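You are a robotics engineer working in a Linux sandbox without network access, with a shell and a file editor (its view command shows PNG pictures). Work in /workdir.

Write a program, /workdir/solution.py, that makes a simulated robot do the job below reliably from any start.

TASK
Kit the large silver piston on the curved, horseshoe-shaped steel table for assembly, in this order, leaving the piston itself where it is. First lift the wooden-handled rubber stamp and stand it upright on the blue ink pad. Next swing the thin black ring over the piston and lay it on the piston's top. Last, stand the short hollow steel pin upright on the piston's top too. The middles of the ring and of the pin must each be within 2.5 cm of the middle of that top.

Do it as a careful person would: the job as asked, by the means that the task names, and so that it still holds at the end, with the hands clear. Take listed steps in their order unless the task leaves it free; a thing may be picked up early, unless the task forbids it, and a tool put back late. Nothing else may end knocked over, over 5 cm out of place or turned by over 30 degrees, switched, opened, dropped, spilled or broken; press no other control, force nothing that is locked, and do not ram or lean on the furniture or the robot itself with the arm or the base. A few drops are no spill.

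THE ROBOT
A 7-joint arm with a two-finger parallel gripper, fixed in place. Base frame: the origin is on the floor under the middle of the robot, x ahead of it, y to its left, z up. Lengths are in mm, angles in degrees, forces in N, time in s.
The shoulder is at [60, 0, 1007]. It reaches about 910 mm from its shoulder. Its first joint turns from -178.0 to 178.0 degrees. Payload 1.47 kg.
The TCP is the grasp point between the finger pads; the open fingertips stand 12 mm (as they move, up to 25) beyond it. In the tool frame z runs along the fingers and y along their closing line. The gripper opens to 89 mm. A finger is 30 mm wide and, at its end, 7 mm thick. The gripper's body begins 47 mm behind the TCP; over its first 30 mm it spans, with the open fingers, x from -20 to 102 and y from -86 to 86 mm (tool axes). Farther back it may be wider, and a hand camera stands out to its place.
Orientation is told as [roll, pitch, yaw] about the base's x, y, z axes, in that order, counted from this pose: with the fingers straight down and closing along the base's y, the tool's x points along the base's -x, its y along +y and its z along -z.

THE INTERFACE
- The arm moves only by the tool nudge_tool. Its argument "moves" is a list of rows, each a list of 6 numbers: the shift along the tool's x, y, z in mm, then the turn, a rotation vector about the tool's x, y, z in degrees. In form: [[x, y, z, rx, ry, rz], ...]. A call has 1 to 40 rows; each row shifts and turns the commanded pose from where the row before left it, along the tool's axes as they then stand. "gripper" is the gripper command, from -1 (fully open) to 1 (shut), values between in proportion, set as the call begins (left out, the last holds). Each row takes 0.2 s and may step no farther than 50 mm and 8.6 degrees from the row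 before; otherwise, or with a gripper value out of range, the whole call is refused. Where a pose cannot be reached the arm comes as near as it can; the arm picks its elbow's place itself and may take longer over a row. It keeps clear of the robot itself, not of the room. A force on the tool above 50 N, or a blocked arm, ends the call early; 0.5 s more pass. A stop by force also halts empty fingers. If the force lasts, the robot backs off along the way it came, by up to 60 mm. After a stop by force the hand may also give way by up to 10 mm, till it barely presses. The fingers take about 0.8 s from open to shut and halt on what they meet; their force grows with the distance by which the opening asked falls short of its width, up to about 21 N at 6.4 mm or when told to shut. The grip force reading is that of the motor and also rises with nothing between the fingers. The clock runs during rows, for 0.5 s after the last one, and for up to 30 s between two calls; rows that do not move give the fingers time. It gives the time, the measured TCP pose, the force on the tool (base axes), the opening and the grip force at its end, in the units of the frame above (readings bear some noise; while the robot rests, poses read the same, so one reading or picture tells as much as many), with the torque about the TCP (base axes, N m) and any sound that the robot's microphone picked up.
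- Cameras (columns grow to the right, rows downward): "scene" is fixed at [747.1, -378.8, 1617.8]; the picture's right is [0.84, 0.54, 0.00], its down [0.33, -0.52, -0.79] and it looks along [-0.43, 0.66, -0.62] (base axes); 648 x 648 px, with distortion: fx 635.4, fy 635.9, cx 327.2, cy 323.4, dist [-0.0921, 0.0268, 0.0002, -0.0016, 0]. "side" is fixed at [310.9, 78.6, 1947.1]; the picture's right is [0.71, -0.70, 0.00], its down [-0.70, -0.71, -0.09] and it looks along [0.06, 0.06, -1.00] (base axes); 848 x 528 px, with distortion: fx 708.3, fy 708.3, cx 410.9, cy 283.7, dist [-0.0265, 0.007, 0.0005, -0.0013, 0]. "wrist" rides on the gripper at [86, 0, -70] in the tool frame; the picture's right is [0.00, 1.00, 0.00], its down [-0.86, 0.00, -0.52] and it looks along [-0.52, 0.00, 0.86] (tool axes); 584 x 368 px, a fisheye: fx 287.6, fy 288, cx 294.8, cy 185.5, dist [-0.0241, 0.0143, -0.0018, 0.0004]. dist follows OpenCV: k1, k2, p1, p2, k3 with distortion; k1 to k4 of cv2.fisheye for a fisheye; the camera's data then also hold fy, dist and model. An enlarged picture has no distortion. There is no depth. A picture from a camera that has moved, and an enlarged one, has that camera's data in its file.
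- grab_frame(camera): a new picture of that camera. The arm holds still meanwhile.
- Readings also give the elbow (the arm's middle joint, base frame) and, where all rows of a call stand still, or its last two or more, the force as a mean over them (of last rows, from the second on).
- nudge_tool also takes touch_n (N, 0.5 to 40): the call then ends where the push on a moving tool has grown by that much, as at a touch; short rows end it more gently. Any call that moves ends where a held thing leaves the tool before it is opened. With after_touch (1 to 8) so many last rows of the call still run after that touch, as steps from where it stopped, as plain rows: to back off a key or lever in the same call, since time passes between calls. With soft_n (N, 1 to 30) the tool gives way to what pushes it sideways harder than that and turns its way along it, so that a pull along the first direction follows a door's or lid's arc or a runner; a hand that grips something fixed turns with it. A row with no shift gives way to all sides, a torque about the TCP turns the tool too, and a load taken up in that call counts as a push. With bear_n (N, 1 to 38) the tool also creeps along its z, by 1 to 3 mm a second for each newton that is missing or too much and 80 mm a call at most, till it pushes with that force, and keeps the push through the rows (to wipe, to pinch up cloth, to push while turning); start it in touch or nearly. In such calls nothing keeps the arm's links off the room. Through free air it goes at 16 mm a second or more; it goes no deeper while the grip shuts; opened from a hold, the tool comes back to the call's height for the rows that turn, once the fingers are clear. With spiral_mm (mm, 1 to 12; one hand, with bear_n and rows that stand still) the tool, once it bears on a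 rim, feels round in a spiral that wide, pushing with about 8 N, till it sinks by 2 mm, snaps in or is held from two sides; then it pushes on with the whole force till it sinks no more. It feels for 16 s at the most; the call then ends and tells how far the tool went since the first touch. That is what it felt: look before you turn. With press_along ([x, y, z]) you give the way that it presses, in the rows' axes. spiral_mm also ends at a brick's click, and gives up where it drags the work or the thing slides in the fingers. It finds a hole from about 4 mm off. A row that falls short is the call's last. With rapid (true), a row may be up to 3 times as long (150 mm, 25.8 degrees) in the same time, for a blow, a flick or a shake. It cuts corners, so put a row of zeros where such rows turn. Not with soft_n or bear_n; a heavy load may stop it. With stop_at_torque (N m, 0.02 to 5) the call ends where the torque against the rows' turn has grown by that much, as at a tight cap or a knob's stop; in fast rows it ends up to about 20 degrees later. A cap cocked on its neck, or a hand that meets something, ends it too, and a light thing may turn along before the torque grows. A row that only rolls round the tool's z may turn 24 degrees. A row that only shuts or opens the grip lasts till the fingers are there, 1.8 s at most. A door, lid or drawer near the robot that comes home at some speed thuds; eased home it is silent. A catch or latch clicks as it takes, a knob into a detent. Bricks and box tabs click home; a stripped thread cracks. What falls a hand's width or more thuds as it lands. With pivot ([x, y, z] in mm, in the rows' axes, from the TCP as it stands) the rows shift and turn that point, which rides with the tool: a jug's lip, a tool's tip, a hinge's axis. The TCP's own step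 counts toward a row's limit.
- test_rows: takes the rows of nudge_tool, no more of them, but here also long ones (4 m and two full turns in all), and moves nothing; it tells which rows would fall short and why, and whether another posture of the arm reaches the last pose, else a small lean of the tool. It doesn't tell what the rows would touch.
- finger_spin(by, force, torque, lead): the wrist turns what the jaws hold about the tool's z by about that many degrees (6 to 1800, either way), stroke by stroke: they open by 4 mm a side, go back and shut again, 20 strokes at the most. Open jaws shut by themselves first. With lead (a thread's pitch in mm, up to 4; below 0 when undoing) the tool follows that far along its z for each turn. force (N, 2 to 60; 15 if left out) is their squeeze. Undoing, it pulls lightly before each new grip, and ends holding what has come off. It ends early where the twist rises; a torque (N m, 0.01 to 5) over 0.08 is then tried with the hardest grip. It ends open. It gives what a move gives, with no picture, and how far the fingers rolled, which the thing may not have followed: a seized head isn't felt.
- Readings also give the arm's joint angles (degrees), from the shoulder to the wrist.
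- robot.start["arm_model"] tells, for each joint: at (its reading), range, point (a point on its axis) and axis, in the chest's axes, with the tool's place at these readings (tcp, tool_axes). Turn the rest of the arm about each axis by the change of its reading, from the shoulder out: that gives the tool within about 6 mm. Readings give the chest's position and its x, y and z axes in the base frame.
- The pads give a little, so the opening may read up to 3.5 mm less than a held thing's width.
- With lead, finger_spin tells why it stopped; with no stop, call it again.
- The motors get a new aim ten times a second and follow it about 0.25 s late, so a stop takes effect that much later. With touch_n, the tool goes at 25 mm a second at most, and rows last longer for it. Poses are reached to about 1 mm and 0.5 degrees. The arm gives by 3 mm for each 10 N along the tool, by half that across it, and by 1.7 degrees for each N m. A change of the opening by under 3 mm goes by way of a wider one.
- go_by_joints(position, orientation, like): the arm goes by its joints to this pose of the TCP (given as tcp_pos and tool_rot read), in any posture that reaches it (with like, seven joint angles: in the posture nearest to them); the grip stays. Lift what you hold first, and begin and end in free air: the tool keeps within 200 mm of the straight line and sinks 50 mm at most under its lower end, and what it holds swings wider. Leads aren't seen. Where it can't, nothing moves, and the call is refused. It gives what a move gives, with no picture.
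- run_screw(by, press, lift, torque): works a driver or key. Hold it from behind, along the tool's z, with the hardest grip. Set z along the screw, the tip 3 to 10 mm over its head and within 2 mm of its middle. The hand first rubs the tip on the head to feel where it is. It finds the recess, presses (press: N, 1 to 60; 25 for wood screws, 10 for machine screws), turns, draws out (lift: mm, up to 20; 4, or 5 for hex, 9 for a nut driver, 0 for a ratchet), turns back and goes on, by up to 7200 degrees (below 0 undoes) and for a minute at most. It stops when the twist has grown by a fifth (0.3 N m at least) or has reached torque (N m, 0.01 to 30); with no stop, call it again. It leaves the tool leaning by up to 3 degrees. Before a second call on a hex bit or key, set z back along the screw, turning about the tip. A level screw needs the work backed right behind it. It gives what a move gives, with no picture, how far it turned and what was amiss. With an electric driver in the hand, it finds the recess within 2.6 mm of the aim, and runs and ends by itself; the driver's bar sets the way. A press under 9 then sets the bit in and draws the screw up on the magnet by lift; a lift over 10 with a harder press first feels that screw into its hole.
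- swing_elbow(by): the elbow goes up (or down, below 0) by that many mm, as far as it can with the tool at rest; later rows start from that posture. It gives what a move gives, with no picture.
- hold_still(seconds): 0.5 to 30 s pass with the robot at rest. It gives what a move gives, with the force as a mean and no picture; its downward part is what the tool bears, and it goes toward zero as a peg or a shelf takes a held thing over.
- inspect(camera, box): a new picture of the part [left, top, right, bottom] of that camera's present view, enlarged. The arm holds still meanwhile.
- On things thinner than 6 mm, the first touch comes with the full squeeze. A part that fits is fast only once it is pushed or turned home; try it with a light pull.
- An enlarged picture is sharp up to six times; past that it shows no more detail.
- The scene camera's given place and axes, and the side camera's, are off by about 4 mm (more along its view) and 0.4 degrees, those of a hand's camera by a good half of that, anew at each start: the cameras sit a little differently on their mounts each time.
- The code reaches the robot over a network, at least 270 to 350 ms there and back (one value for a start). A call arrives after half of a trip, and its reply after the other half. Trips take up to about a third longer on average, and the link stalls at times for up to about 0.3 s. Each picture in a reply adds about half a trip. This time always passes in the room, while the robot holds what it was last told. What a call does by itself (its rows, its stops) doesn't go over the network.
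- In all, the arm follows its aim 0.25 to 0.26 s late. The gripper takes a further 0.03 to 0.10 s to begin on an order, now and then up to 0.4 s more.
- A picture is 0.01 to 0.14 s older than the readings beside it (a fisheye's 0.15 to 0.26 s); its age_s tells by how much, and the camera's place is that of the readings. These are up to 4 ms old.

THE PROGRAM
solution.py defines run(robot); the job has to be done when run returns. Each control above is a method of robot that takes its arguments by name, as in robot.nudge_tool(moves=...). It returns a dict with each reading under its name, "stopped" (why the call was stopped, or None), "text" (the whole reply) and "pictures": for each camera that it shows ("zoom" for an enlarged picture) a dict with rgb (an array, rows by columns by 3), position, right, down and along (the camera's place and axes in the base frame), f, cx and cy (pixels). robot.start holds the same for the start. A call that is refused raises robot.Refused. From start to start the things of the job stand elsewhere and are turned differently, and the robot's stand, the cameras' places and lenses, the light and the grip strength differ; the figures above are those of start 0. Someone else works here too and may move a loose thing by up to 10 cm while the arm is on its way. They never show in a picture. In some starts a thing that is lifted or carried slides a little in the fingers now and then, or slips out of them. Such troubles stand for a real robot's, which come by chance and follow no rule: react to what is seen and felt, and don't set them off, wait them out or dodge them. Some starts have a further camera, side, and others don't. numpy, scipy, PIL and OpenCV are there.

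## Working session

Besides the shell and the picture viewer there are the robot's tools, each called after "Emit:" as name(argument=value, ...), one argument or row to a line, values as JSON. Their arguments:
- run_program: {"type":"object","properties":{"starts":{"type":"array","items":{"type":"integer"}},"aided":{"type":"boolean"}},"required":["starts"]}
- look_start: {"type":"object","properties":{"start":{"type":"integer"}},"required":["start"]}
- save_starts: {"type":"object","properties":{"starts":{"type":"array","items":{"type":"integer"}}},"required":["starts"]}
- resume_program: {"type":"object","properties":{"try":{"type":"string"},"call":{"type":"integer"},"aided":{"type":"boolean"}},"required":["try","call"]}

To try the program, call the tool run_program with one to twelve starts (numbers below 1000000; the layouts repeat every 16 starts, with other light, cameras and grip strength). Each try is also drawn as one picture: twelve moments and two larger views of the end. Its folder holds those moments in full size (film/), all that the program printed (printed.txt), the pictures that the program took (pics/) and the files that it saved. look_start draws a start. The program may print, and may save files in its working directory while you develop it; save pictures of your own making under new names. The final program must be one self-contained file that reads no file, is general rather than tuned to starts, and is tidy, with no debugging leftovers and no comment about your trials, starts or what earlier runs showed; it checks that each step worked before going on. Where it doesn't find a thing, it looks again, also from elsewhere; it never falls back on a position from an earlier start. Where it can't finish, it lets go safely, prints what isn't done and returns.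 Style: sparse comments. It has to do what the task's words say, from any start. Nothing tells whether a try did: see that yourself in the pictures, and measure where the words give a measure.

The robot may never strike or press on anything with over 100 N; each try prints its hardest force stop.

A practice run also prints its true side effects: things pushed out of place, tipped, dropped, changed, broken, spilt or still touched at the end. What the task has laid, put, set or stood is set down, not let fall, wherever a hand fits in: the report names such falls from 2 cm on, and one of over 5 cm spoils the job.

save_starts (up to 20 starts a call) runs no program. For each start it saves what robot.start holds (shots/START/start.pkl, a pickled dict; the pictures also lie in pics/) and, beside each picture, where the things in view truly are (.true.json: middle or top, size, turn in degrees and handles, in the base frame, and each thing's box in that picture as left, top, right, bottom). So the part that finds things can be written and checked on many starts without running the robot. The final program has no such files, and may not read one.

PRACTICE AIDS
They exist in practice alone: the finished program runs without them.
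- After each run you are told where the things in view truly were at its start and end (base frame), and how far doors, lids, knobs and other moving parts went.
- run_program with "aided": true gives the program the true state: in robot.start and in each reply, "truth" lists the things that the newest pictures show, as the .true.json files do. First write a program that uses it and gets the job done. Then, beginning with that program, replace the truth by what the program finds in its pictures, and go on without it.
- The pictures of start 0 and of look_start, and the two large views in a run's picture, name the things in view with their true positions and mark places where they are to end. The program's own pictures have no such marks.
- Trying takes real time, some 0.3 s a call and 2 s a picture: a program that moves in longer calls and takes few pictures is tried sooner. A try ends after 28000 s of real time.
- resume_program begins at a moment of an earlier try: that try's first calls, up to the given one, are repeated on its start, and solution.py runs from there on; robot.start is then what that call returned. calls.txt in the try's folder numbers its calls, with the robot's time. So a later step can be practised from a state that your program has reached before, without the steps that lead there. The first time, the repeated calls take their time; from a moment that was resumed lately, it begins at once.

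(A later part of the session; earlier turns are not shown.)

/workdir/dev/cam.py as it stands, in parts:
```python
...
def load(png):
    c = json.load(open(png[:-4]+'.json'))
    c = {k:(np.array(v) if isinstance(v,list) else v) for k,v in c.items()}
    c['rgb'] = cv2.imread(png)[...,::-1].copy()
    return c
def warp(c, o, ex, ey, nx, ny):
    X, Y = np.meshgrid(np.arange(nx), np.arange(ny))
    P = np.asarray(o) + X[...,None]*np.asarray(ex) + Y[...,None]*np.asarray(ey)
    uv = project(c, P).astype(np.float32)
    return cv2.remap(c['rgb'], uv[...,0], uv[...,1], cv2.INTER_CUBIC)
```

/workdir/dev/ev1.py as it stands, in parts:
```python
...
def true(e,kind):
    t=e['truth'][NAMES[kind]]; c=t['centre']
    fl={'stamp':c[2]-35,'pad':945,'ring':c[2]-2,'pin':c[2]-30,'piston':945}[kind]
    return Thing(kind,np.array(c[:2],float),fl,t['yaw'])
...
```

View /workdir/view/scenes.png

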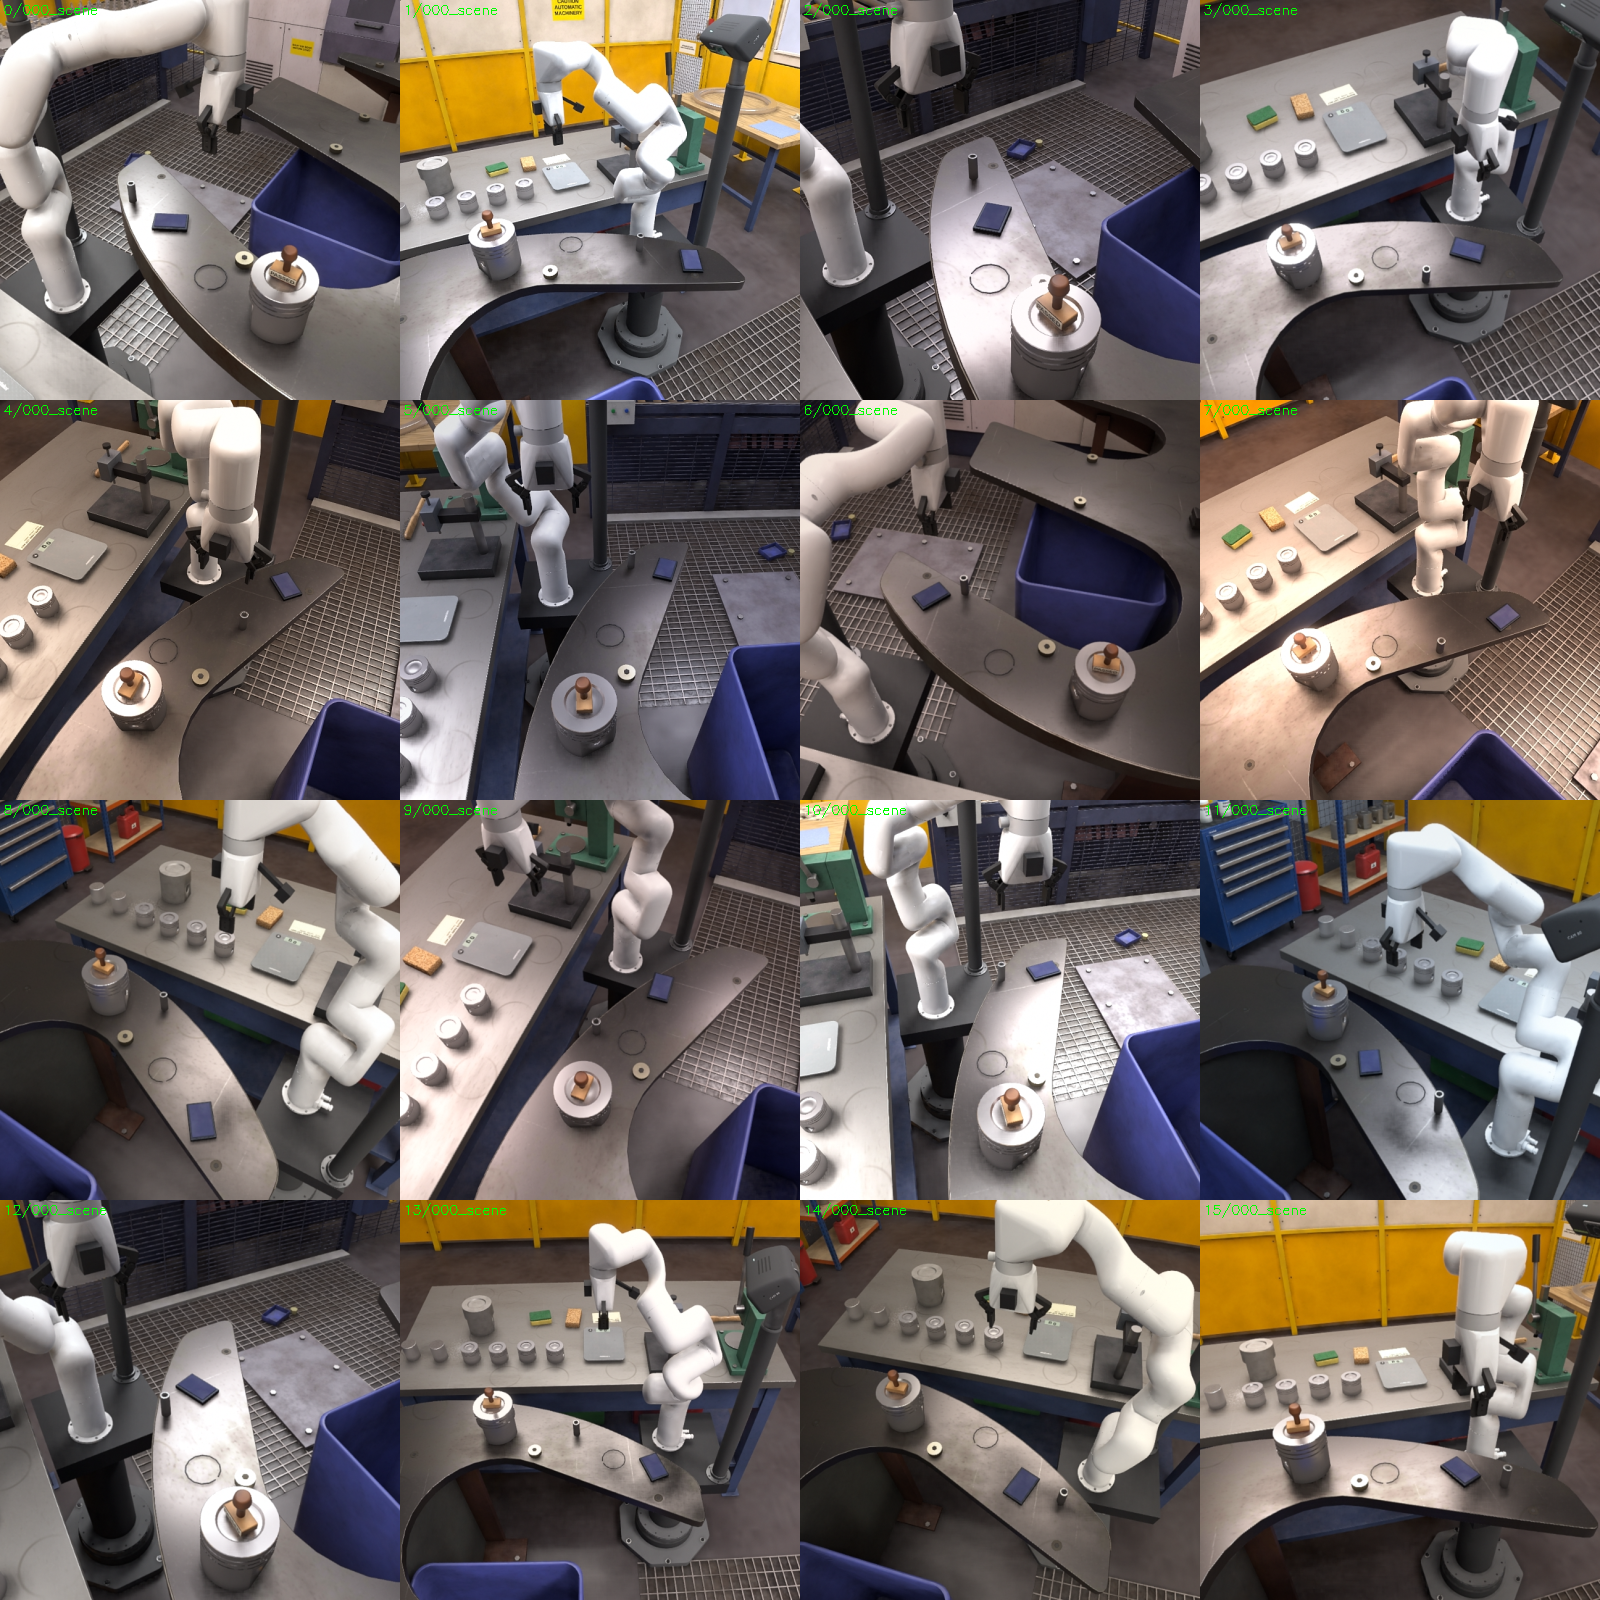

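```bash
cd /workdir; head -c 5000 runs/006_start1/printed.txt; ls runs/006_start1; echo; cat solution.py | tail -60
```

```text
calls.txt
film
film.png
out.txt
pics
printed.txt
solution.py

        s.n += 1
        return r
    def rows(s, p, h, lean, step):
        n = max(1, int(np.ceil(np.linalg.norm(p - s.cp) / step)), int(np.ceil(np.hypot(h - s.h, lean - s.lean) / 7)))
        rows = []; R = s.cR; q = s.cp
        for i in range(1, n + 1):
            R2 = axes(s.h + (h - s.h) * i / n, s.lean + (lean - s.lean) * i / n); q2 = s.cp + (p - s.cp) * i / n
            rows.append([*map(float, R.T @ (q2 - q)), *map(float, Rot.from_matrix(R.T @ R2).as_rotvec(degrees=True))])
            R, q = R2, q2
        return rows
    def go(s, p, h=None, lean=None, step=30, tag='go', **kw):
        p = np.asarray(p, float)
        h = s.h if h is None else h; lean = s.lean if lean is None else lean
        rows = s.rows(p, h, lean, step)
        for i in range(0, len(rows), 40):
            r = s.note(s.robot.nudge_tool(moves=rows[i:i + 40], **kw), tag)
            if r['stopped'] or 'out of reach' in r['text']: break
        if r['stopped'] and 'on the row' in r['stopped'] and h == s.h and lean == s.lean:
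            d = (p - s.cp) / np.linalg.norm(p - s.cp)
            s.cp = s.cp + d * ((s.p - s.cp) @ d)
        elif r['stopped'] or 'out of reach' in r['text']:
            s.sync(); s.h += wrap(s.heading() - s.h)
        else:
            s.cp, s.cR, s.h, s.lean = p, axes(h, lean), h, lean
        return r
    def grip(s, w, **kw):
        r = s.note(s.robot.nudge_tool(moves=[[0] * 6] * 4, gripper=float(1 - 2 * w / OPEN), **kw), 'grip')
        if r['stopped'] or kw: s.sync()
        return r
    def j7(s, p, h):
        return s.r['joint angles'][6] + wrap(azim(p) - azim(s.p)) - (h - s.h)
    def outward(s, p):
        return s.h + s.j7(p, s.h)
    def look(s, tag, P=None, half=70):
        c = s.note(s.robot.grab_frame(camera='wrist'), tag)['pictures']['wrist']
        if P is not None:
            u, v = project(c, P)
            h = min(180, half * 288 / np.linalg.norm(P - c['position']))
            v = np.clip(v, h, 367 - h); u = np.clip(u, h, 583 - h)
            s.note(s.robot.inspect(camera='wrist', box=[int(u - h), int(v - h), int(u + h), int(v + h)]), tag)

def cen(a, n): return np.array(a.T[n]['centre'])

import sys
def run(robot):
    sys.stdout = open('out.txt', 'w')
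    a = Arm(robot)
    a.note(robot.grab_frame(camera='wrist'))
    def rel(): print('   REL', a.r['t'], a.p, np.round(cen(a, 'piston ring') - a.p, 1), a.T['piston ring']['tilt'], a.w, a.r['finger_force'])
    a.grip(73); rel()
    a.go(a.cp + [0, 0, 20], step=5); rel()
    a.go(a.cp + [0, 0, 100], step=10); rel()
    for k in range(8):
        if a.w < 74: break
        a.go(a.cp + [10, 0, 0], step=10); rel()
    for k in range(6):
        if a.w < 74: break
        a.go(a.cp + [(-1) ** (k + 1) * 90, 0, 0], a.h + (-1) ** k * 21, step=(10, 10, 30, 30, 45, 45)[k]); rel()
    a.note(robot.hold_still(seconds=2)); rel()
    sys.stdout.close()
```

Emit:
save_starts(
  starts=[16,17,18,19,20,21,22,23,24,25,26,27,28,29,30,31,32,33,34,35],
)

```text
shots/16: start.pkl, pics/000_scene.true.json, pics/000_wrist.true.json, pics/000_side.true.json
shots/17: start.pkl, pics/000_scene.true.json, pics/000_wrist.true.json, pics/000_side.true.json
shots/18: start.pkl, pics/000_scene.true.json, pics/000_wrist.true.json, pics/000_side.true.json
shots/19: start.pkl, pics/000_scene.true.json, pics/000_wrist.true.json, pics/000_side.true.json
shots/20: start.pkl, pics/000_scene.true.json, pics/000_wrist.true.json, pics/000_side.true.json
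shots/21: start.pkl, pics/000_scene.true.json, pics/000_wrist.true.json, pics/000_side.true.json
shots/22: start.pkl, pics/000_scene.true.json, pics/000_wrist.true.json, pics/000_side.true.json
shots/23: start.pkl, pics/000_scene.true.json, pics/000_wrist.true.json, pics/000_side.true.json
shots/24: start.pkl, pics/000_scene.true.json, pics/000_wrist.true.json, pics/000_side.true.json
shots/25: start.pkl, pics/000_scene.true.json, pics/000_wrist.true.json, pics/000_side.true.json
shots/26: start.pkl, pics/000_scene.true.json, pics/000_wrist.true.json, pics/000_side.true.json
shots/27: start.pkl, pics/000_scene.true.json, pics/000_wrist.true.json, pics/000_side.true.json
shots/28: start.pkl, pics/000_scene.true.json, pics/000_wrist.true.json, pics/000_side.true.json
shots/29: start.pkl, pics/000_scene.true.json, pics/000_wrist.true.json, pics/000_side.true.json
shots/30: start.pkl, pics/000_scene.true.json, pics/000_wrist.true.json, pics/000_side.true.json
shots/31: start.pkl, pics/000_scene.true.json, pics/000_wrist.true.json, pics/000_side.true.json
shots/32: start.pkl, pics/000_scene.true.json, pics/000_wrist.true.json, pics/000_side.true.json
shots/33: start.pkl, pics/000_scene.true.json, pics/000_wrist.true.json, pics/000_side.true.json
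shots/34: start.pkl, pics/000_scene.true.json, pics/000_wrist.true.json, pics/000_side.true.json
shots/35: start.pkl, pics/000_scene.true.json, pics/000_wrist.true.json, pics/000_side.true.json
```

```bash
cd /workdir; cut -c1-260 runs/006_start1/out.txt | head -50; python3 - <<'E'
import json,glob,pickle,numpy as np
for s in range(16,36):
    d=pickle.load(open(f'shots/{s}/start.pkl','rb'))
    T={}
    for f in glob.glob(f'shots/{s}/pics/*.true.json'):
        for t in json.load(open(f))['things']: T[t['name']]=t
    print(s,[ tuple(int(x) for x in T[k]['centre']) for k in ('large piston','ink pad','piston ring','piston pin') if k in T], np.round(d['pictures']['scene']['position']), np.round(d['pictures']['side']['position']), d['tcp_pos'], d['pictures']['wrist']['rgb'].shape)
E
```

```text
0 start 0.0 [358.6, -113.9, 1223.9] [0.0, 0.0, 0.0] [-106.7, -43.6, 41.1, 92.7, 31.2, 119.0, 121.9] [143.7, 154.0, 1246.7] []
       small piston [565.0, -315.0, 932.0] -3.0 0 rel [ 206.4 -201.1 -291.9]
1 joints 3.3 [360.5, -100.2, 1230.5] [0.2, -0.1, 161.7] [-18.9, -22.0, 0.4, 94.1, 0.0, 108.0, -0.3] [0.9, 20.5, 1296.3] []
       small piston [450.0, -310.0, 932.0] -10.0 0 rel [  89.5 -209.8 -298.5]
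       small piston [565.0, -315.0, 932.0] -3.0 0 rel [ 204.5 -214.8 -298.5]
2 go 7.6 [99.9, 330.6, 1189.3] [0.2, -0.3, -96.9] [14.7, -36.5, 40.3, 100.5, 23.4, 107.6, -26.7] [-84.1, 0.1, 1268.0] []
3 swing 9.2 [100.1, 330.3, 1188.8] [0.1, -0.2, -97.0] [48.7, -25.7, 23.2, 102.0, 9.9, 101.9, -11.2] [-8.3, -49.2, 1291.4] ['out of reach, approached as far as the arm can: row 1']
4 go 14.0 [614.5, 104.4, 1199.5] [-0.1, 9.9, -169.3] [17.2, 16.4, -9.2, 60.1, 3.0, 93.8, -1.6] [189.7, 33.7, 1270.1] []
5 swing 15.2 [614.5, 104.4, 1199.3] [-0.1, 9.9, -169.2] [17.2, 16.4, -9.1, 60.2, 3.0, 93.7, -1.7] [190.8, 31.3, 1273.5] ['out of reach, approached as far as the arm can: row 1']
6 go 19.2 [189.6, 175.3, 1149.4] [0.1, 10.2, -126.4] [37.1, -56.3, 6.7, 130.5, 7.7, 95.5, -10.8] [-116.5, -124.5, 1214.4] []
7 swing 20.5 [190.0, 175.3, 1149.6] [0.0, 10.2, -126.5] [37.1, -56.2, 6.7, 130.4, 7.7, 95.5, -10.8] [-115.0, -123.6, 1213.4] ['out of reach, approached as far as the arm can: row 1']
8 go 22.0 [189.9, 176.3, 1059.5] [0.0, 10.1, -126.4] [38.6, -63.4, 7.8, 148.5, 8.9, 84.7, -10.9] [-132.3, -145.5, 1184.1] []
9 swing 23.1 [189.9, 176.4, 1059.8] [0.0, 10.2, -126.5] [38.6, -63.5, 7.8, 148.4, 8.9, 84.7, -10.8] [-131.8, -142.8, 1184.1] ['out of reach, approached as far as the arm can: row 1']
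10 go 24.6 [190.0, 175.7, 1150.3] [0.0, 10.2, -126.5] [37.6, -56.1, 6.5, 130.3, 7.5, 95.5, -10.4] [-112.0, -124.4, 1213.1] []
11 swing 25.8 [189.8, 175.9, 1149.9] [0.0, 10.2, -126.5] [37.6, -56.1, 6.5, 130.3, 7.5, 95.5, -10.4] [-112.0, -124.4, 1213.1] ['out of reach, approached as far as the arm can: row 1']
12 go 28.7 [450.7, 99.1, 1129.9] [-0.2, -0.1, -165.6] [20.0, -13.3, -5.0, 104.1, -1.0, 89.2, 0.8] [45.6, -9.5, 1303.7] []
13 go 30.8 [299.6, 179.4, 1099.4] [0.1, 0.3, -143.2] [31.0, -34.5, 4.1, 126.1, 2.2, 88.1, -2.5] [-47.4, -59.6, 1279.8] []
[300, 180, 1100] 0 ['every row is in reach', ': row 8 (row 8: joint 4 at its end (1 is at the shoulder); short by 15.0 m', ': row 8, 9 (row 8: joint 2, 4 at its end (1 is at the shoulder); short by ']
[300, 180, 1100] 45 ['every row is in reach', 'every row is in reach', 'every row is in reach']
[300, 180, 1100] 90 ['every row is in reach', 'every row is in reach', 'every row is in reach']
[300, 180, 1100] 135 ['every row is in reach', 'every row is in reach', 'every row is in reach']
[300, 180, 1100] -90 ['every row is in reach', 'every row is in reach', 'every row is in reach']
[300, 180, 1100] -135 ['every row is in reach', 'every row is in reach', 'every row is in reach']
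14 go 39.8 [449.8, 130.2, 1098.6] [0.0, -0.2, -161.6] [22.3, -12.7, -3.3, 108.7, -0.7, 84.2, 0.7] [45.5, -8.4, 1303.1] []
[450, 130, 1100] 0 ['every row is in reach', 'every row is in reach', 'every row is in reach']
[450, 130, 1100] 45 ['every row is in reach', 'every row is in reach', 'every row is in reach']
[450, 130, 1100] 90 ['every row is in reach', 'every row is in reach', 'every row is in reach']
[450, 130, 1100] 135 ['every row is in reach', 'every row is in reach', 'every row is in reach']
[450, 130, 1100] -90 ['every row is in reach', 'every row is in reach', 'every row is in reach']
[450, 130, 1100] -135 ['every row is in reach', 'every row is in reach', 'every row is in reach']
15 joints 48.5 [199.6, 179.8, 1150.3] [0.2, 0.2, -127.8] [22.6, -47.5, 14.6, 122.7, 10.8, 103.3, -17.1] [-112.0, -57.7, 1242.2] []
16 joints 51.5 [614.5, 105.7, 1220.8] [-0.2, 15.0, -169.4] [9.2, 12.1, 2.0, 64.1, -0.4, 88.8, 0.4] [171.5, 19.5, 1282.4] []
17 joints 54.6 [615.0, 104.6, 1219.8] [-0.6, 62.0, -169.6] [75.7, -33.1, -54.5, 119.8, -66.6, 26.9, 46.3] [68.4, -142.6, 1268.8] []
16 [(615, 105, 1007), (266, 219, 951), (447, 122, 947), (121, 239, 975)] [  40.  576. 1735.] [ 156.  248. 2278.] [391.6, 2.1, 1254.2] (368, 584, 3)
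17 [(615, 105, 1007), (94, 329, 951), (393, 108, 947), (207, 218, 975)] [ 873.  256. 1795.] [ 274.  241. 2029.] [303.2, -103.3, 1327.2] (368, 584, 3)
18 [(665, 105, 1007), (330, 249, 951), (460, 142, 947), (175, 310, 975)] [  93.  435. 1844.] [ 491. -183. 1957.] [417.0, -177.0, 1224.1] (368, 584, 3)
19 [(665, 105, 1007), (229, 262, 951), (442, 178, 947), (376, 290, 975)] [1003. -638. 1755.] [ 159.  483. 2279.] [305.7, 244.8, 1280.1] (368, 584, 3)
20 [(665, 105, 1007), (178, 308, 951), (506, 84, 947), (357, 242, 975)] [ 797.  432. 1831.] [ 337.   47. 2017.] [307.2, -91.2, 1249.8] (368, 584, 3)
21 [(665, 105, 1007), (176, 357, 951), (416, 172, 947), (153, 254, 975)] [ 472. -375. 1778.] [ 366.  442. 2340.] [265.8, 253.0, 1224.0] (368, 584, 3)
22 [(615, 105, 1007), (155, 302, 951), (383, 142, 947), (240, 339, 975)] [ 944.  136. 1728.] [ 344. -208. 1949.] [361.7, -150.5, 1224.0] (368, 584, 3)
23 [(615, 105, 1007), (100, 351, 951), (426, 178, 947), (320, 294, 975)] [ 872.  221. 1798.] [ 261. -113. 1970.] [408.7, 203.8, 1223.9] (368, 584, 3)
24 [(665, 105, 1007), (243, 305, 951), (399, 232, 947), (509, 54, 975)] [  69.  805. 1622.] [ 289.  561. 2273.] [317.3, 43.8, 1285.5] (368, 584, 3)
25 [(665, 105, 1007), (275, 174, 951), (467, 154, 947), (473, 56, 975)] [ 848.  402. 1774.] [ 359.   18. 1981.] [319.3, -23.6, 1313.4] (368, 584, 3)
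26 [(665, 105, 1007), (187, 332, 951), (471, 111, 947), (190, 201, 975)] [ 859.  348. 1822.] [ 264.  274. 2002.] [319.3, -26.7, 1275.9] (368, 584, 3)
27 [(615, 105, 1007), (421, 152, 951), (274, 170, 947), (188, 176, 975)] [ 673.  610. 1702.] [ 105.  251. 1898.] [310.9, 77.8, 1299.7] (368, 584, 3)
28 [(665, 105, 1007), (260, 240, 951), (473, 142, 947), (295, 142, 975)] [ 874.  323. 1796.] [ 202.  401. 1920.] [384.9, 72.4, 1253.1] (368, 584, 3)
29 [(665, 105, 1007), (167, 271, 951), (289, 235, 947), (406, 129, 975)] [ 820.  765. 1565.] [ 185.  467. 1955.] [219.3, 233.7, 1300.8] (368, 584, 3)
30 [(105, -615, 1007), (248, -229, 951), (124, -361, 947), (263, -122, 975)] [ 814. -212. 1610.] [ 386. -518. 1914.] [97.9, -305.1, 1282.2] (368, 584, 3)
31 [(615, 105, 1007), (234, 221, 951), (421, 177, 947), (144, 287, 975)] [ 587. -270. 1800.] [ 159.  157. 1941.] [388.0, 251.9, 1245.1] (368, 584, 3)
32 [(615, 105, 1007), (266, 219, 951), (447, 122, 947), (121, 239, 975)] [ -24.  552. 1672.] [ 294.   66. 1975.] [409.4, -181.3, 1223.8] (368, 584, 3)
33 [(615, 105, 1007), (94, 329, 951), (393, 108, 947), (207, 218, 975)] [ 692.  531. 1852.] [  59.    7. 2345.] [207.2, 244.6, 1289.7] (368, 584, 3)
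34 [(665, 105, 1007), (330, 249, 951), (460, 142, 947), (175, 310, 975)] [ 920. -272. 1591.] [ 370. -104. 1901.] [206.7, 293.3, 1298.9] (368, 584, 3)
35 [(665, 105, 1007), (229, 262, 951), (442, 178, 947), (376, 290, 975)] [1004.  143. 1701.] [ 301. -135. 2300.] [229.8, 317.2, 1271.2] (368, 584, 3)
```

```bash
cd /workdir; cp dev/vision.py dev/vision_old.py; cat > dev/vision.py <<'E'
from dataclasses import dataclass, replace

import cv2
import numpy as np
from scipy.spatial.transform import Rotation


# ---------------------------------------------------------------- shapes

def turn(axis, degrees):
    return Rotation.from_euler(axis, degrees, degrees=True).as_matrix()


def lathe(*profile):
    a = np.linspace(0, 2 * np.pi, 40, endpoint=False)
    return np.vstack([np.c_[r * np.cos(a), r * np.sin(a), np.full(len(a), z)] for r, z in profile])


def block(length, width, *heights):
    return np.array([(x * length / 2, y * width / 2, z) for x in (-1, 1) for y in (-1, 1) for z in heights])


WOOD, BLUE = 1, -1
# Convex parts with their tint, from the foot up.
PARTS = {
    'piston': [(lathe((61.3, 125)), 0), (lathe((37.8, 125)), 0)],
    'pad': [(block(89, 59, 1, 12), 0), (block(79, 49, 13), BLUE)],
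    'ring': [(lathe((36.5, 2)), 0), (lathe((33, 2)), 0)],
    'pin': [(lathe((10.3, 0), (10.3, 60)), 0), (lathe((10.3, 60)), 0), (lathe((6.6, 60)), 0)],
    'bolt': [(lathe((20, 0), (20, 16)), 0), (lathe((20, 16)), 0), (lathe((6, 16)), 0)],
    'stamp': [(block(53, 29, 4, 20), WOOD), (block(52, 28, 20), WOOD), (lathe((7, 20), (7.5, 44)), WOOD),
              (lathe((9, 44), (14.3, 52), (14.3, 56), (12.5, 66), (9, 70)), WOOD)],
}
# Ways to rest: the turn from upright, the place of a mark on the thing's axis, its height and the period of the yaw.
RESTS = {
    'piston': {'up': (np.eye(3), 125, 125, 0)},
    'pad': {'up': (np.eye(3), 13, 13, 180)},
    'ring': {'up': (np.eye(3), 2, 2, 0)},
    'bolt': {'up': (np.eye(3), 16, 16, 0)},
    'pin': {'up': (np.eye(3), 60, 60, 0), 'side': (turn('y', 90), 30, 11, 180)},
    'stamp': {'up': (np.eye(3), 56, 56, 180), 'side': (turn('zy', [90, 91]), 56, 14.5, 360),
              'end': (turn('y', 104), 56, 14.5, 360)},
}


@dataclass
class Thing:
    kind: str
    xy: np.ndarray
    floor: float
    yaw: float = 0.0
    rest: str = 'up'
    score: float = 0.0

    @property
    def mark(self):
        return np.array([*self.xy, self.floor + RESTS[self.kind][self.rest][2]])

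    @property
    def axes(self):
        return turn('z', self.yaw) @ RESTS[self.kind][self.rest][0]

    def at(self, points):
        return (np.asarray(points) - [0, 0, RESTS[self.kind][self.rest][1]]) @ self.axes.T + self.mark

    def parts(self):
        parts = PARTS[self.kind]
        if self.rest != 'up':
            parts = [(points, tint) for points, tint in parts if np.ptp(points[:, 2]) > 0]
        return [(self.at(points), tint) for points, tint in parts]


# ---------------------------------------------------------------- vision

class View:
    def __init__(self, picture):
        self.cam = picture
        self.eye = np.asarray(picture['position'], float)
        self.axes = np.array([picture['right'], picture['down'], picture['along']], float)
        self.log = np.log(np.asarray(picture['rgb'], np.float32) + 10)
        grey = self.log.mean(2)
        self.valid = np.ones(grey.shape, np.uint8)
        warmth = self.log[..., 0] - self.log[..., 2]
        self.cast = float(np.median(warmth[grey >= min(np.log(30), np.median(grey))]))
        self.blurred = {0: self.log}

    def project(self, points):
        cam = self.cam
        x, y, z = np.moveaxis((np.asarray(points) - self.eye) @ self.axes.T, -1, 0)
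        k = cam.get('dist', np.zeros(5))
        r = np.hypot(x, y) + 1e-9
        if cam.get('model') == 'fisheye':
            angle = np.arctan2(r, z)
            scale = angle * np.polyval([*k[::-1], 1], angle * angle) / r
            a, b = x * scale, y * scale
        else:
            depth = np.maximum(z, r / 2)
            x, y = x / depth, y / depth
            r2 = x * x + y * y
            scale = np.polyval([k[4], k[1], k[0], 1], r2)
            a = x * scale + 2 * k[2] * x * y + k[3] * (r2 + 2 * x * x)
            b = y * scale + 2 * k[3] * x * y + k[2] * (r2 + 2 * y * y)
        return np.stack([cam['cx'] + cam['f'] * a, cam['cy'] + cam.get('fy', cam['f']) * b], -1)

    def hide(self, solids):
        for points in solids:
            outline = cv2.convexHull(np.clip(self.project(points), -5000, 5000).astype(np.int32))
            cv2.fillConvexPoly(self.valid, outline, 0)

    def plan(self, centre, n, step):
        """Edge directions, tint, edge strength and visibility on a level square, n steps round centre."""
        grid = np.arange(-n, n + 1) * step
        x, y = np.meshgrid(grid + centre[0], grid + centre[1])
        uv = self.project(np.dstack([x, y, np.full_like(x, centre[2])])).astype(np.float32)
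        seen = cv2.erode(cv2.remap(self.valid, uv, None, cv2.INTER_NEAREST), np.ones((5, 5), np.uint8)) > 0
        if not seen.any():
            return None
        pixels = int(step * self.cam['f'] / np.linalg.norm(self.eye - centre) + 0.3)
        pixels *= pixels > 1
        if pixels not in self.blurred:
            self.blurred[pixels] = cv2.GaussianBlur(self.log, (0, 0), 0.4 * pixels)
        image = cv2.remap(self.blurred[pixels], uv, None, cv2.INTER_CUBIC, borderMode=cv2.BORDER_REPLICATE)
        warmth = image[..., 0] - image[..., 2] - self.cast
        tint = np.sign(warmth) * np.clip((np.abs(warmth) - 0.15) / 0.25, 0, 1)
        edges = edge_field(image, seen)
        return (np.dstack([edges, tint, np.linalg.norm(edges, axis=2), seen]) * seen[..., None]).astype(np.float32)


PCT, MUL, CALM = 25, 6, 0.6

def edge_field(image, seen=None):
    """Gradient direction at twice its angle, so of either sign; of length 1 on clear edges."""
    image = cv2.GaussianBlur(image, (0, 0), 0.8)
    gx = np.atleast_3d(cv2.Sobel(image, cv2.CV_32F, 1, 0, scale=1 / 8))
    gy = np.atleast_3d(cv2.Sobel(image, cv2.CV_32F, 0, 1, scale=1 / 8))
    xx, yy, xy = (gx * gx).mean(2), (gy * gy).mean(2), (gx * gy).mean(2)
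    noise = 0.25 ** 2 if seen is None else max(0.012 ** 2, MUL * np.percentile((xx + yy)[seen], PCT))
    return np.dstack([xx - yy, 2 * xy]) / (xx + yy + noise)[..., None]


def sketch(thing, eye, step):
    """The template of a thing as seen from eye, on the level plane through its mark."""
    mark, shapes = thing.mark, []
    for points, tint in thing.parts():
        points = eye + (points - eye) * (eye[2] - mark[2]) / np.maximum(eye[2] - points[:, 2:], 5)
        shapes.append(((points[:, :2] - mark[:2]) / step, tint))
    near, far = int(2 + 3 / step), int(3 + 10 / step)
    n = int(max(np.abs(points).max() for points, _ in shapes)) + far + 2
    fine = 3
    image = np.zeros((fine * (2 * n + 1),) * 2, np.float32)
    colour = np.zeros_like(image)
    for level, (points, tint) in enumerate(shapes):
        outline = cv2.convexHull(np.round(((points + n) * fine + 1) * 16).astype(np.int32))
        cv2.fillConvexPoly(image, outline, level + 1, shift=4)
        cv2.fillConvexPoly(colour, outline, tint, shift=4)
    image, colour = (cv2.resize(a, (2 * n + 1,) * 2, interpolation=cv2.INTER_AREA) for a in (image, colour))
    edges = edge_field(image)
    weight = np.linalg.norm(edges, axis=2)
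    edges, weight = edges / weight.sum(), weight / weight.sum()
    away = cv2.distanceTransform((image == 0).astype(np.uint8), cv2.DIST_L2, 3)
    halo = (away > near) & (away <= far)
    halo = halo / halo.sum()
    if colour.any():
        colour = 0.4 * (colour / np.count_nonzero(colour) - np.sign(colour.sum()) * halo)
        edges *= 0.6
    return np.dstack([edges, colour, -CALM * halo * np.linalg.norm(edges, axis=2).sum(), weight]).astype(np.float32)


def respond(plan, template):
    cut = (len(plan) - len(template))
    match = cv2.matchTemplate(np.ascontiguousarray(plan[..., :4]), np.ascontiguousarray(template[..., :4]), cv2.TM_CCORR)
    sight = cv2.matchTemplate(np.ascontiguousarray(plan[..., 4]), np.ascontiguousarray(template[..., 4]), cv2.TM_CCORR)
    return match / np.maximum(sight, 0.6), sight


def fit(views, thing, reach=8, step=0.6, twist=(0,), slack=0):
    """The best match of the thing's outline in the views, within reach of where it is thought to be."""
    turned = [replace(thing, yaw=thing.yaw + d) for d in (twist if RESTS[thing.kind][thing.rest][3] else (0,))]
    m = int(reach / step)
    total = np.zeros((len(turned), 2 * m + 1, 2 * m + 1), np.float32)
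    weight = np.zeros_like(total)
    for view in views:
        if view.eye[2] < thing.mark[2] + 20 or np.linalg.norm(view.eye - thing.mark) > 3 * (view.eye[2] - thing.mark[2]):
            continue
        templates = [sketch(t, view.eye, step) for t in turned]
        n = max(len(t) for t in templates) // 2
        plan = view.plan(thing.mark, m + n, step)
        if plan is None:
            continue
        for k, template in enumerate(templates):
            cut = n - len(template) // 2
            scores, sight = respond(plan[cut:len(plan) - cut, cut:len(plan) - cut], template)
            if slack:
                scores = cv2.dilate(scores, np.ones((2 * int(slack / step) + 1,) * 2, np.uint8))
            total[k] += np.maximum(scores, 0) ** 2
            weight[k] += sight
    k, row, col = np.unravel_index(total.argmax(), total.shape)
    return replace(turned[k], xy=thing.xy + (np.array([col, row]) - m) * step, score=float(np.sqrt(total[k, row, col])))
E
cat > dev/ev2.py <<'E'
import sys,time,json,glob,pickle; sys.path.insert(0,'dev')
import vision as V
from vision import *
NAMES={'stamp':'rubber stamp','pad':'ink pad','ring':'piston ring','pin':'piston pin','piston':'large piston'}
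def shot(s):
    d=pickle.load(open(f'shots/{s}/start.pkl','rb')); T={}
    for f in glob.glob(f'shots/{s}/pics/*.true.json'):
        for t in json.load(open(f))['things']: T[t['name']]=t
    return d,T
def tiles(centre,size):
    g=np.arange(-750//size,750//size+1)*size
    out=[]
    for x in g:
        for y in g:
            p=centre+[x,y]; r=np.hypot(p[0]-60,p[1])
            if 150-size*.7<r<720+size*.7 and np.hypot(x,y)<680+size*.7: out.append(p)
    return out
def search(views,kind,floor,centre,size):
    tw=np.arange(0,180,15)
    c=[fit(views,Thing(kind,p,floor),size/2+2,2,tw,4 if len(views)>1 else 0) for p in tiles(centre,size)]
    c.sort(key=lambda t:-t.score); out=[]
    for t in c:
        if all(np.linalg.norm(t.xy-o.xy)>25 for o in out): out.append(t)
    return out
if __name__=='__main__':
    cams=sys.argv[1].split(','); kinds=sys.argv[2].split(',')
    for s in range(int(sys.argv[3]),int(sys.argv[4])):
        d,T=shot(s); views=[View(d['pictures'][k]) for k in cams]
        line=f'{s:2d}'
        for kind in kinds:
            t0=time.time()
            c=search(views,kind,945,np.array(T['large piston']['centre'][:2]),120 if kind in('pin',) else 300)
            tr=np.array(T[NAMES[kind]]['centre'][:2])
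            k=[i for i,t in enumerate(c) if np.linalg.norm(t.xy-tr)<20]
            o=[t for t in c if np.linalg.norm(t.xy-tr)>=20][0]
            line+=f' | {kind} '+(f'#{k[0]} {c[k[0]].score:.2f} e{np.linalg.norm(c[k[0]].xy-tr):2.0f}' if k else '--         ')+f' vs {o.score:.2f} {o.xy.astype(int)} {time.time()-t0:.1f}s'
        print(line,flush=True)
E
export OMP_NUM_THREADS=1; (timeout 550 python3 dev/ev2.py scene pad,ring,pin 0 36 > view/a.txt &  timeout 550 python3 dev/ev2.py scene,side,wrist pad,ring,pin 0 18 > view/b.txt; wait); cat view/a.txt view/b.txt
```

```text
 0 | pad #0 0.73 e 5 vs 0.27 [611 -91] 1.6s | ring #0 0.62 e 6 vs 0.16 [ 209 -221] 0.2s | pin #0 0.57 e 2 vs 0.30 [173 309] 0.6s
 1 | pad #0 0.72 e 4 vs 0.51 [431 591] 1.6s | ring #0 0.59 e 4 vs 0.57 [ 441 -341] 0.2s | pin #5 0.21 e 2 vs 0.33 [-61 159] 0.7s
 2 | pad #0 0.69 e13 vs 0.35 [171 467] 1.3s | ring #0 0.67 e 9 vs 0.20 [325 269] 0.2s | pin #0 0.66 e12 vs 0.41 [223 281] 0.5s
 3 | pad #0 0.73 e 5 vs 0.62 [473 579] 1.6s | ring #0 0.65 e 6 vs 0.64 [ 503 -321] 0.2s | pin #0 0.41 e 4 vs 0.36 [-69  45] 0.5s
 4 | pad #0 0.78 e 5 vs 0.37 [907 -63] 1.5s | ring #2 0.54 e 3 vs 0.55 [ 491 -321] 0.2s | pin #0 0.51 e 4 vs 0.24 [203 209] 0.5s
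 5 | pad #0 0.60 e 7 vs 0.46 [787 495] 1.6s | ring #0 0.59 e 5 vs 0.51 [ 653 -265] 0.2s | pin #0 0.23 e 4 vs 0.21 [195 -71] 0.5s
 6 | pad #0 0.70 e10 vs 0.23 [403 721] 1.3s | ring #0 0.68 e 8 vs 0.39 [  85 -213] 0.2s | pin --          vs 0.35 [271 287] 0.4s
 7 | pad #0 0.71 e 7 vs 0.39 [ 235 -527] 1.5s | ring #0 0.58 e 5 vs 0.56 [ 439 -327] 0.2s | pin #0 0.50 e 5 vs 0.30 [  1 115] 0.5s
 8 | pad #0 0.64 e 3 vs 0.38 [617 553] 1.5s | ring #0 0.62 e 1 vs 0.53 [ 625 -333] 0.2s | pin #0 0.38 e 2 vs 0.37 [159 397] 0.5s
 9 | pad #0 0.70 e 2 vs 0.37 [681 573] 1.5s | ring #0 0.60 e 2 vs 0.49 [ 497 -321] 0.2s | pin #0 0.34 e 4 vs 0.24 [209 367] 0.5s
10 | pad #0 0.62 e 8 vs 0.40 [513 629] 1.5s | ring #0 0.60 e 7 vs 0.43 [ 653 -281] 0.2s | pin #1 0.22 e 4 vs 0.29 [143  27] 0.5s
11 | pad #0 0.78 e 6 vs 0.58 [-137  -17] 1.6s | ring #0 0.62 e 7 vs 0.49 [ 457 -337] 0.2s | pin #5 0.27 e10 vs 0.67 [ 93 401] 0.6s
12 | pad #0 0.69 e 9 vs 0.41 [ 91 603] 1.4s | ring #0 0.67 e 5 vs 0.21 [275 259] 0.2s | pin #1 0.37 e 8 vs 0.37 [ -67 -143] 0.5s
13 | pad #0 0.59 e11 vs 0.40 [1019  -15] 1.7s | ring #2 0.53 e 8 vs 0.63 [ 505 -321] 0.2s | pin #1 0.42 e 9 vs 0.44 [405 185] 0.6s
14 | pad #0 0.65 e 7 vs 0.42 [-37 -71] 1.5s | ring #0 0.65 e 6 vs 0.57 [-335 -581] 0.2s | pin #2 0.29 e 5 vs 0.40 [ 393 -125] 0.5s
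15 | pad #0 0.61 e 4 vs 0.40 [ 535 -521] 1.7s | ring #2 0.56 e 4 vs 0.61 [ 451 -347] 0.2s | pin #0 0.54 e 6 vs 0.24 [-155   85] 0.8s
16 | pad #0 0.77 e 2 vs 0.71 [-97 -55] 1.6s | ring #0 0.61 e 2 vs 0.53 [ 459 -335] 0.2s | pin --          vs 0.46 [113 265] 0.6s
17 | pad #0 0.71 e 7 vs 0.36 [827 -73] 1.6s | ring #2 0.45 e 5 vs 0.55 [ 441 -323] 0.2s | pin #0 0.46 e 6 vs 0.16 [-73 113] 0.5s
18 | pad #0 0.73 e11 vs 0.33 [-37 -59] 1.6s | ring #0 0.62 e13 vs 0.56 [ 521 -329] 0.2s | pin --          vs 0.58 [171 377] 0.5s
19 | pad #0 0.78 e14 vs 0.26 [717 255] 1.6s | ring #0 0.57 e11 vs 0.55 [ 487 -305] 0.2s | pin #0 0.38 e11 vs 0.27 [591 255] 0.7s
20 | pad #0 0.80 e 7 vs 0.38 [479 663] 1.8s | ring #2 0.54 e 5 vs 0.56 [ 499 -323] 0.3s | pin #0 0.52 e 4 vs 0.16 [  87 -273] 0.6s
21 | pad #0 0.64 e11 vs 0.22 [ 753 -165] 1.5s | ring #0 0.69 e 8 vs 0.33 [-13  31] 0.2s | pin #0 0.55 e 9 vs 0.27 [ 347 -163] 0.5s
22 | pad #0 0.63 e 4 vs 0.46 [705 493] 1.8s | ring #1 0.51 e 4 vs 0.55 [ 557 -325] 0.3s | pin #0 0.28 e 2 vs 0.20 [-117  139] 0.7s
23 | pad #0 0.45 e 5 vs 0.39 [-47 815] 1.8s | ring #1 0.55 e 3 vs 0.56 [ 439 -317] 0.2s | pin #0 0.46 e 4 vs 0.23 [-131   95] 0.6s
24 | pad #0 0.63 e 2 vs 0.46 [393 585] 1.8s | ring #2 0.56 e 2 vs 0.60 [ 631 -349] 0.2s | pin #0 0.41 e 2 vs 0.36 [ 537 -597] 0.9s
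25 | pad #0 0.71 e 9 vs 0.36 [503 605] 2.0s | ring #2 0.58 e 9 vs 0.59 [ 615 -337] 0.2s | pin #0 0.33 e 5 vs 0.16 [-59 189] 0.6s
26 | pad #0 0.64 e 4 vs 0.46 [921 -67] 1.6s | ring #0 0.51 e 4 vs 0.51 [ 487 -325] 0.2s | pin #0 0.25 e 5 vs 0.18 [  5 203] 0.6s
27 | pad #0 0.75 e 6 vs 0.40 [ 537 -533] 1.7s | ring #2 0.45 e 9 vs 0.56 [ 449 -329] 0.2s | pin #7 0.18 e 9 vs 0.38 [ 33 155] 0.6s
28 | pad #0 0.69 e 3 vs 0.46 [929 -71] 1.7s | ring #0 0.53 e 1 vs 0.49 [ 489 -323] 0.2s | pin #0 0.34 e 2 vs 0.15 [217 371] 0.5s
29 | pad #0 0.67 e 8 vs 0.45 [ 595 -519] 1.7s | ring #3 0.54 e14 vs 0.61 [ 497 -343] 0.2s | pin #0 0.57 e 7 vs 0.41 [ 95 201] 0.7s
30 | pad #0 0.67 e12 vs 0.45 [ 585 -611] 1.5s | ring #0 0.61 e15 vs 0.60 [-355 -473] 0.2s | pin #0 0.45 e13 vs 0.40 [ 307 -137] 0.6s
31 | pad #0 0.56 e 4 vs 0.21 [405 729] 1.4s | ring #0 0.64 e 3 vs 0.21 [501 207] 0.2s | pin #0 0.45 e 5 vs 0.21 [215 555] 0.4s
32 | pad #0 0.82 e10 vs 0.56 [-73 -35] 1.5s | ring #2 0.53 e14 vs 0.57 [ 567 -345] 0.2s | pin --          vs 0.39 [ 631 -537] 0.6s
33 | pad #0 0.77 e 1 vs 0.41 [843 -57] 1.5s | ring #0 0.63 e 4 vs 0.55 [ 561 -339] 0.2s | pin #0 0.31 e 2 vs 0.26 [  5 105] 0.5s
34 | pad #0 0.67 e13 vs 0.29 [785 277] 1.3s | ring #0 0.61 e10 vs 0.22 [573 827] 0.2s | pin #0 0.66 e11 vs 0.47 [221 273] 0.5s
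35 | pad #0 0.70 e 6 vs 0.49 [783 489] 1.5s | ring #0 0.58 e 6 vs 0.44 [ 641 -273] 0.2s | pin #0 0.42 e 6 vs 0.28 [131  39] 0.5s
 0 | pad #0 1.23 e 6 vs 0.47 [361 709] 4.9s | ring #0 0.99 e 3 vs 0.81 [ 573 -327] 0.6s | pin #0 0.72 e 4 vs 0.50 [121 355] 1.5s
 1 | pad #0 1.06 e 4 vs 0.57 [725 -99] 4.7s | ring #0 1.05 e 5 vs 0.57 [ 437 -345] 0.6s | pin #0 0.56 e 5 vs 0.36 [215 149] 1.6s
 2 | pad #0 1.15 e 5 vs 0.40 [ 553 -523] 4.2s | ring #0 0.92 e 5 vs 0.67 [ 495 -327] 0.6s | pin #0 0.66 e12 vs 0.41 [219 277] 1.5s
 3 | pad #0 1.05 e 6 vs 0.62 [469 575] 4.7s | ring #0 0.91 e 1 vs 0.90 [ 625 -329] 0.7s | pin #0 0.75 e 3 vs 0.43 [161 345] 1.5s
 4 | pad #0 1.08 e 5 vs 0.38 [289 -43] 4.8s | ring #0 0.98 e 5 vs 0.67 [ 497 -315] 0.7s | pin #0 0.72 e 4 vs 0.41 [159 351] 1.5s
 5 | pad #0 1.14 e 4 vs 0.46 [783 491] 4.9s | ring #0 0.99 e 1 vs 0.51 [ 649 -269] 0.7s | pin #0 0.48 e 4 vs 0.30 [331 613] 1.5s
 6 | pad #0 0.95 e 4 vs 0.41 [ 499 -509] 4.5s | ring #0 0.96 e 5 vs 0.62 [ 691 -323] 0.6s | pin #1 0.50 e 5 vs 0.72 [109 361] 1.6s
 7 | pad #0 1.23 e 2 vs 0.51 [ 525 -545] 5.0s | ring #1 0.79 e 1 vs 0.85 [ 571 -327] 0.7s | pin #0 0.76 e 1 vs 0.33 [  67 -303] 1.7s
 8 | pad #0 1.14 e 3 vs 0.41 [ 299 -103] 5.1s | ring #0 0.94 e 5 vs 0.74 [ 623 -329] 0.7s | pin #0 0.74 e 4 vs 0.61 [155 357] 1.5s
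 9 | pad #0 1.27 e 4 vs 0.57 [ 781 -111] 4.8s | ring #0 0.91 e 4 vs 0.68 [ 611 -325] 0.7s | pin #0 0.62 e 2 vs 0.53 [161 367] 1.5s
10 | pad #0 1.09 e 4 vs 0.40 [519 623] 4.5s | ring #0 0.93 e 2 vs 0.50 [ 507 -337] 0.6s | pin #0 0.48 e 2 vs 0.29 [139  23] 1.4s
11 | pad #0 1.36 e 4 vs 0.58 [-137  -21] 4.4s | ring #0 1.16 e 4 vs 0.66 [ 453 -331] 0.6s | pin #1 0.52 e 6 vs 0.67 [ 89 397] 1.6s
12 | pad #0 1.15 e 3 vs 0.41 [ 87 599] 4.6s | ring #0 0.93 e 4 vs 0.59 [ 625 -331] 0.6s | pin #1 0.68 e 5 vs 0.78 [161 361] 1.5s
13 | pad #0 1.16 e 3 vs 0.49 [759 -95] 4.8s | ring #0 0.97 e 3 vs 0.66 [ 501 -323] 0.7s | pin #0 0.72 e 3 vs 0.59 [159 377] 1.5s
14 | pad #0 1.10 e 4 vs 0.42 [-41 -75] 4.3s | ring #0 1.04 e 2 vs 0.60 [-319 -465] 0.6s | pin #1 0.56 e 5 vs 0.61 [ 371 -113] 1.3s
15 | pad #0 1.03 e 4 vs 0.46 [149 -25] 4.7s | ring #0 0.79 e 4 vs 0.71 [ 457 -345] 0.6s | pin #0 0.76 e 6 vs 0.39 [673 -25] 1.8s
16 | pad #0 1.40 e 2 vs 0.71 [-93 -59] 4.6s | ring #0 1.07 e 3 vs 0.78 [ 455 -335] 0.7s | pin #1 0.62 e 4 vs 0.75 [117 367] 1.6s
17 | pad #0 1.17 e 2 vs 0.52 [783 -97] 4.6s | ring #0 0.96 e 4 vs 0.58 [ 445 -325] 0.6s | pin #0 0.70 e 4 vs 0.40 [295 525] 1.4s
```

```bash
cd /workdir; cat > dev/t1.py <<'E'
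import sys; sys.path.insert(0,'dev')
from ev2 import *; import cam
d,T=shot(16); c=d['pictures']['side']
d,T=shot(33); c=d['pictures']['scene']
im=cam.warp(c,[-100,550,945],[1,0,0],[0,-1,0],900,700)[...,::-1].copy()
for s in range(16):
    if s==14: continue
    _,T=shot(s); P=np.array(T['large piston']['centre'][:2]); sh=P-[615,105]
    for n,col in (('ink pad',(255,0,0)),('piston pin',(0,255,0)),('piston ring',(0,0,255))):
        q=np.array(T[n]['centre'][:2])-sh
        f=lambda p:(int(p[0]+100),int(550-p[1]))
        cv2.line(im,f(q),f([615,105]),col,1); cv2.circle(im,f(q),4,col,-1)
cv2.imwrite('view/t.png',im)
E
python3 dev/t1.py
```

```text
(no output)
```

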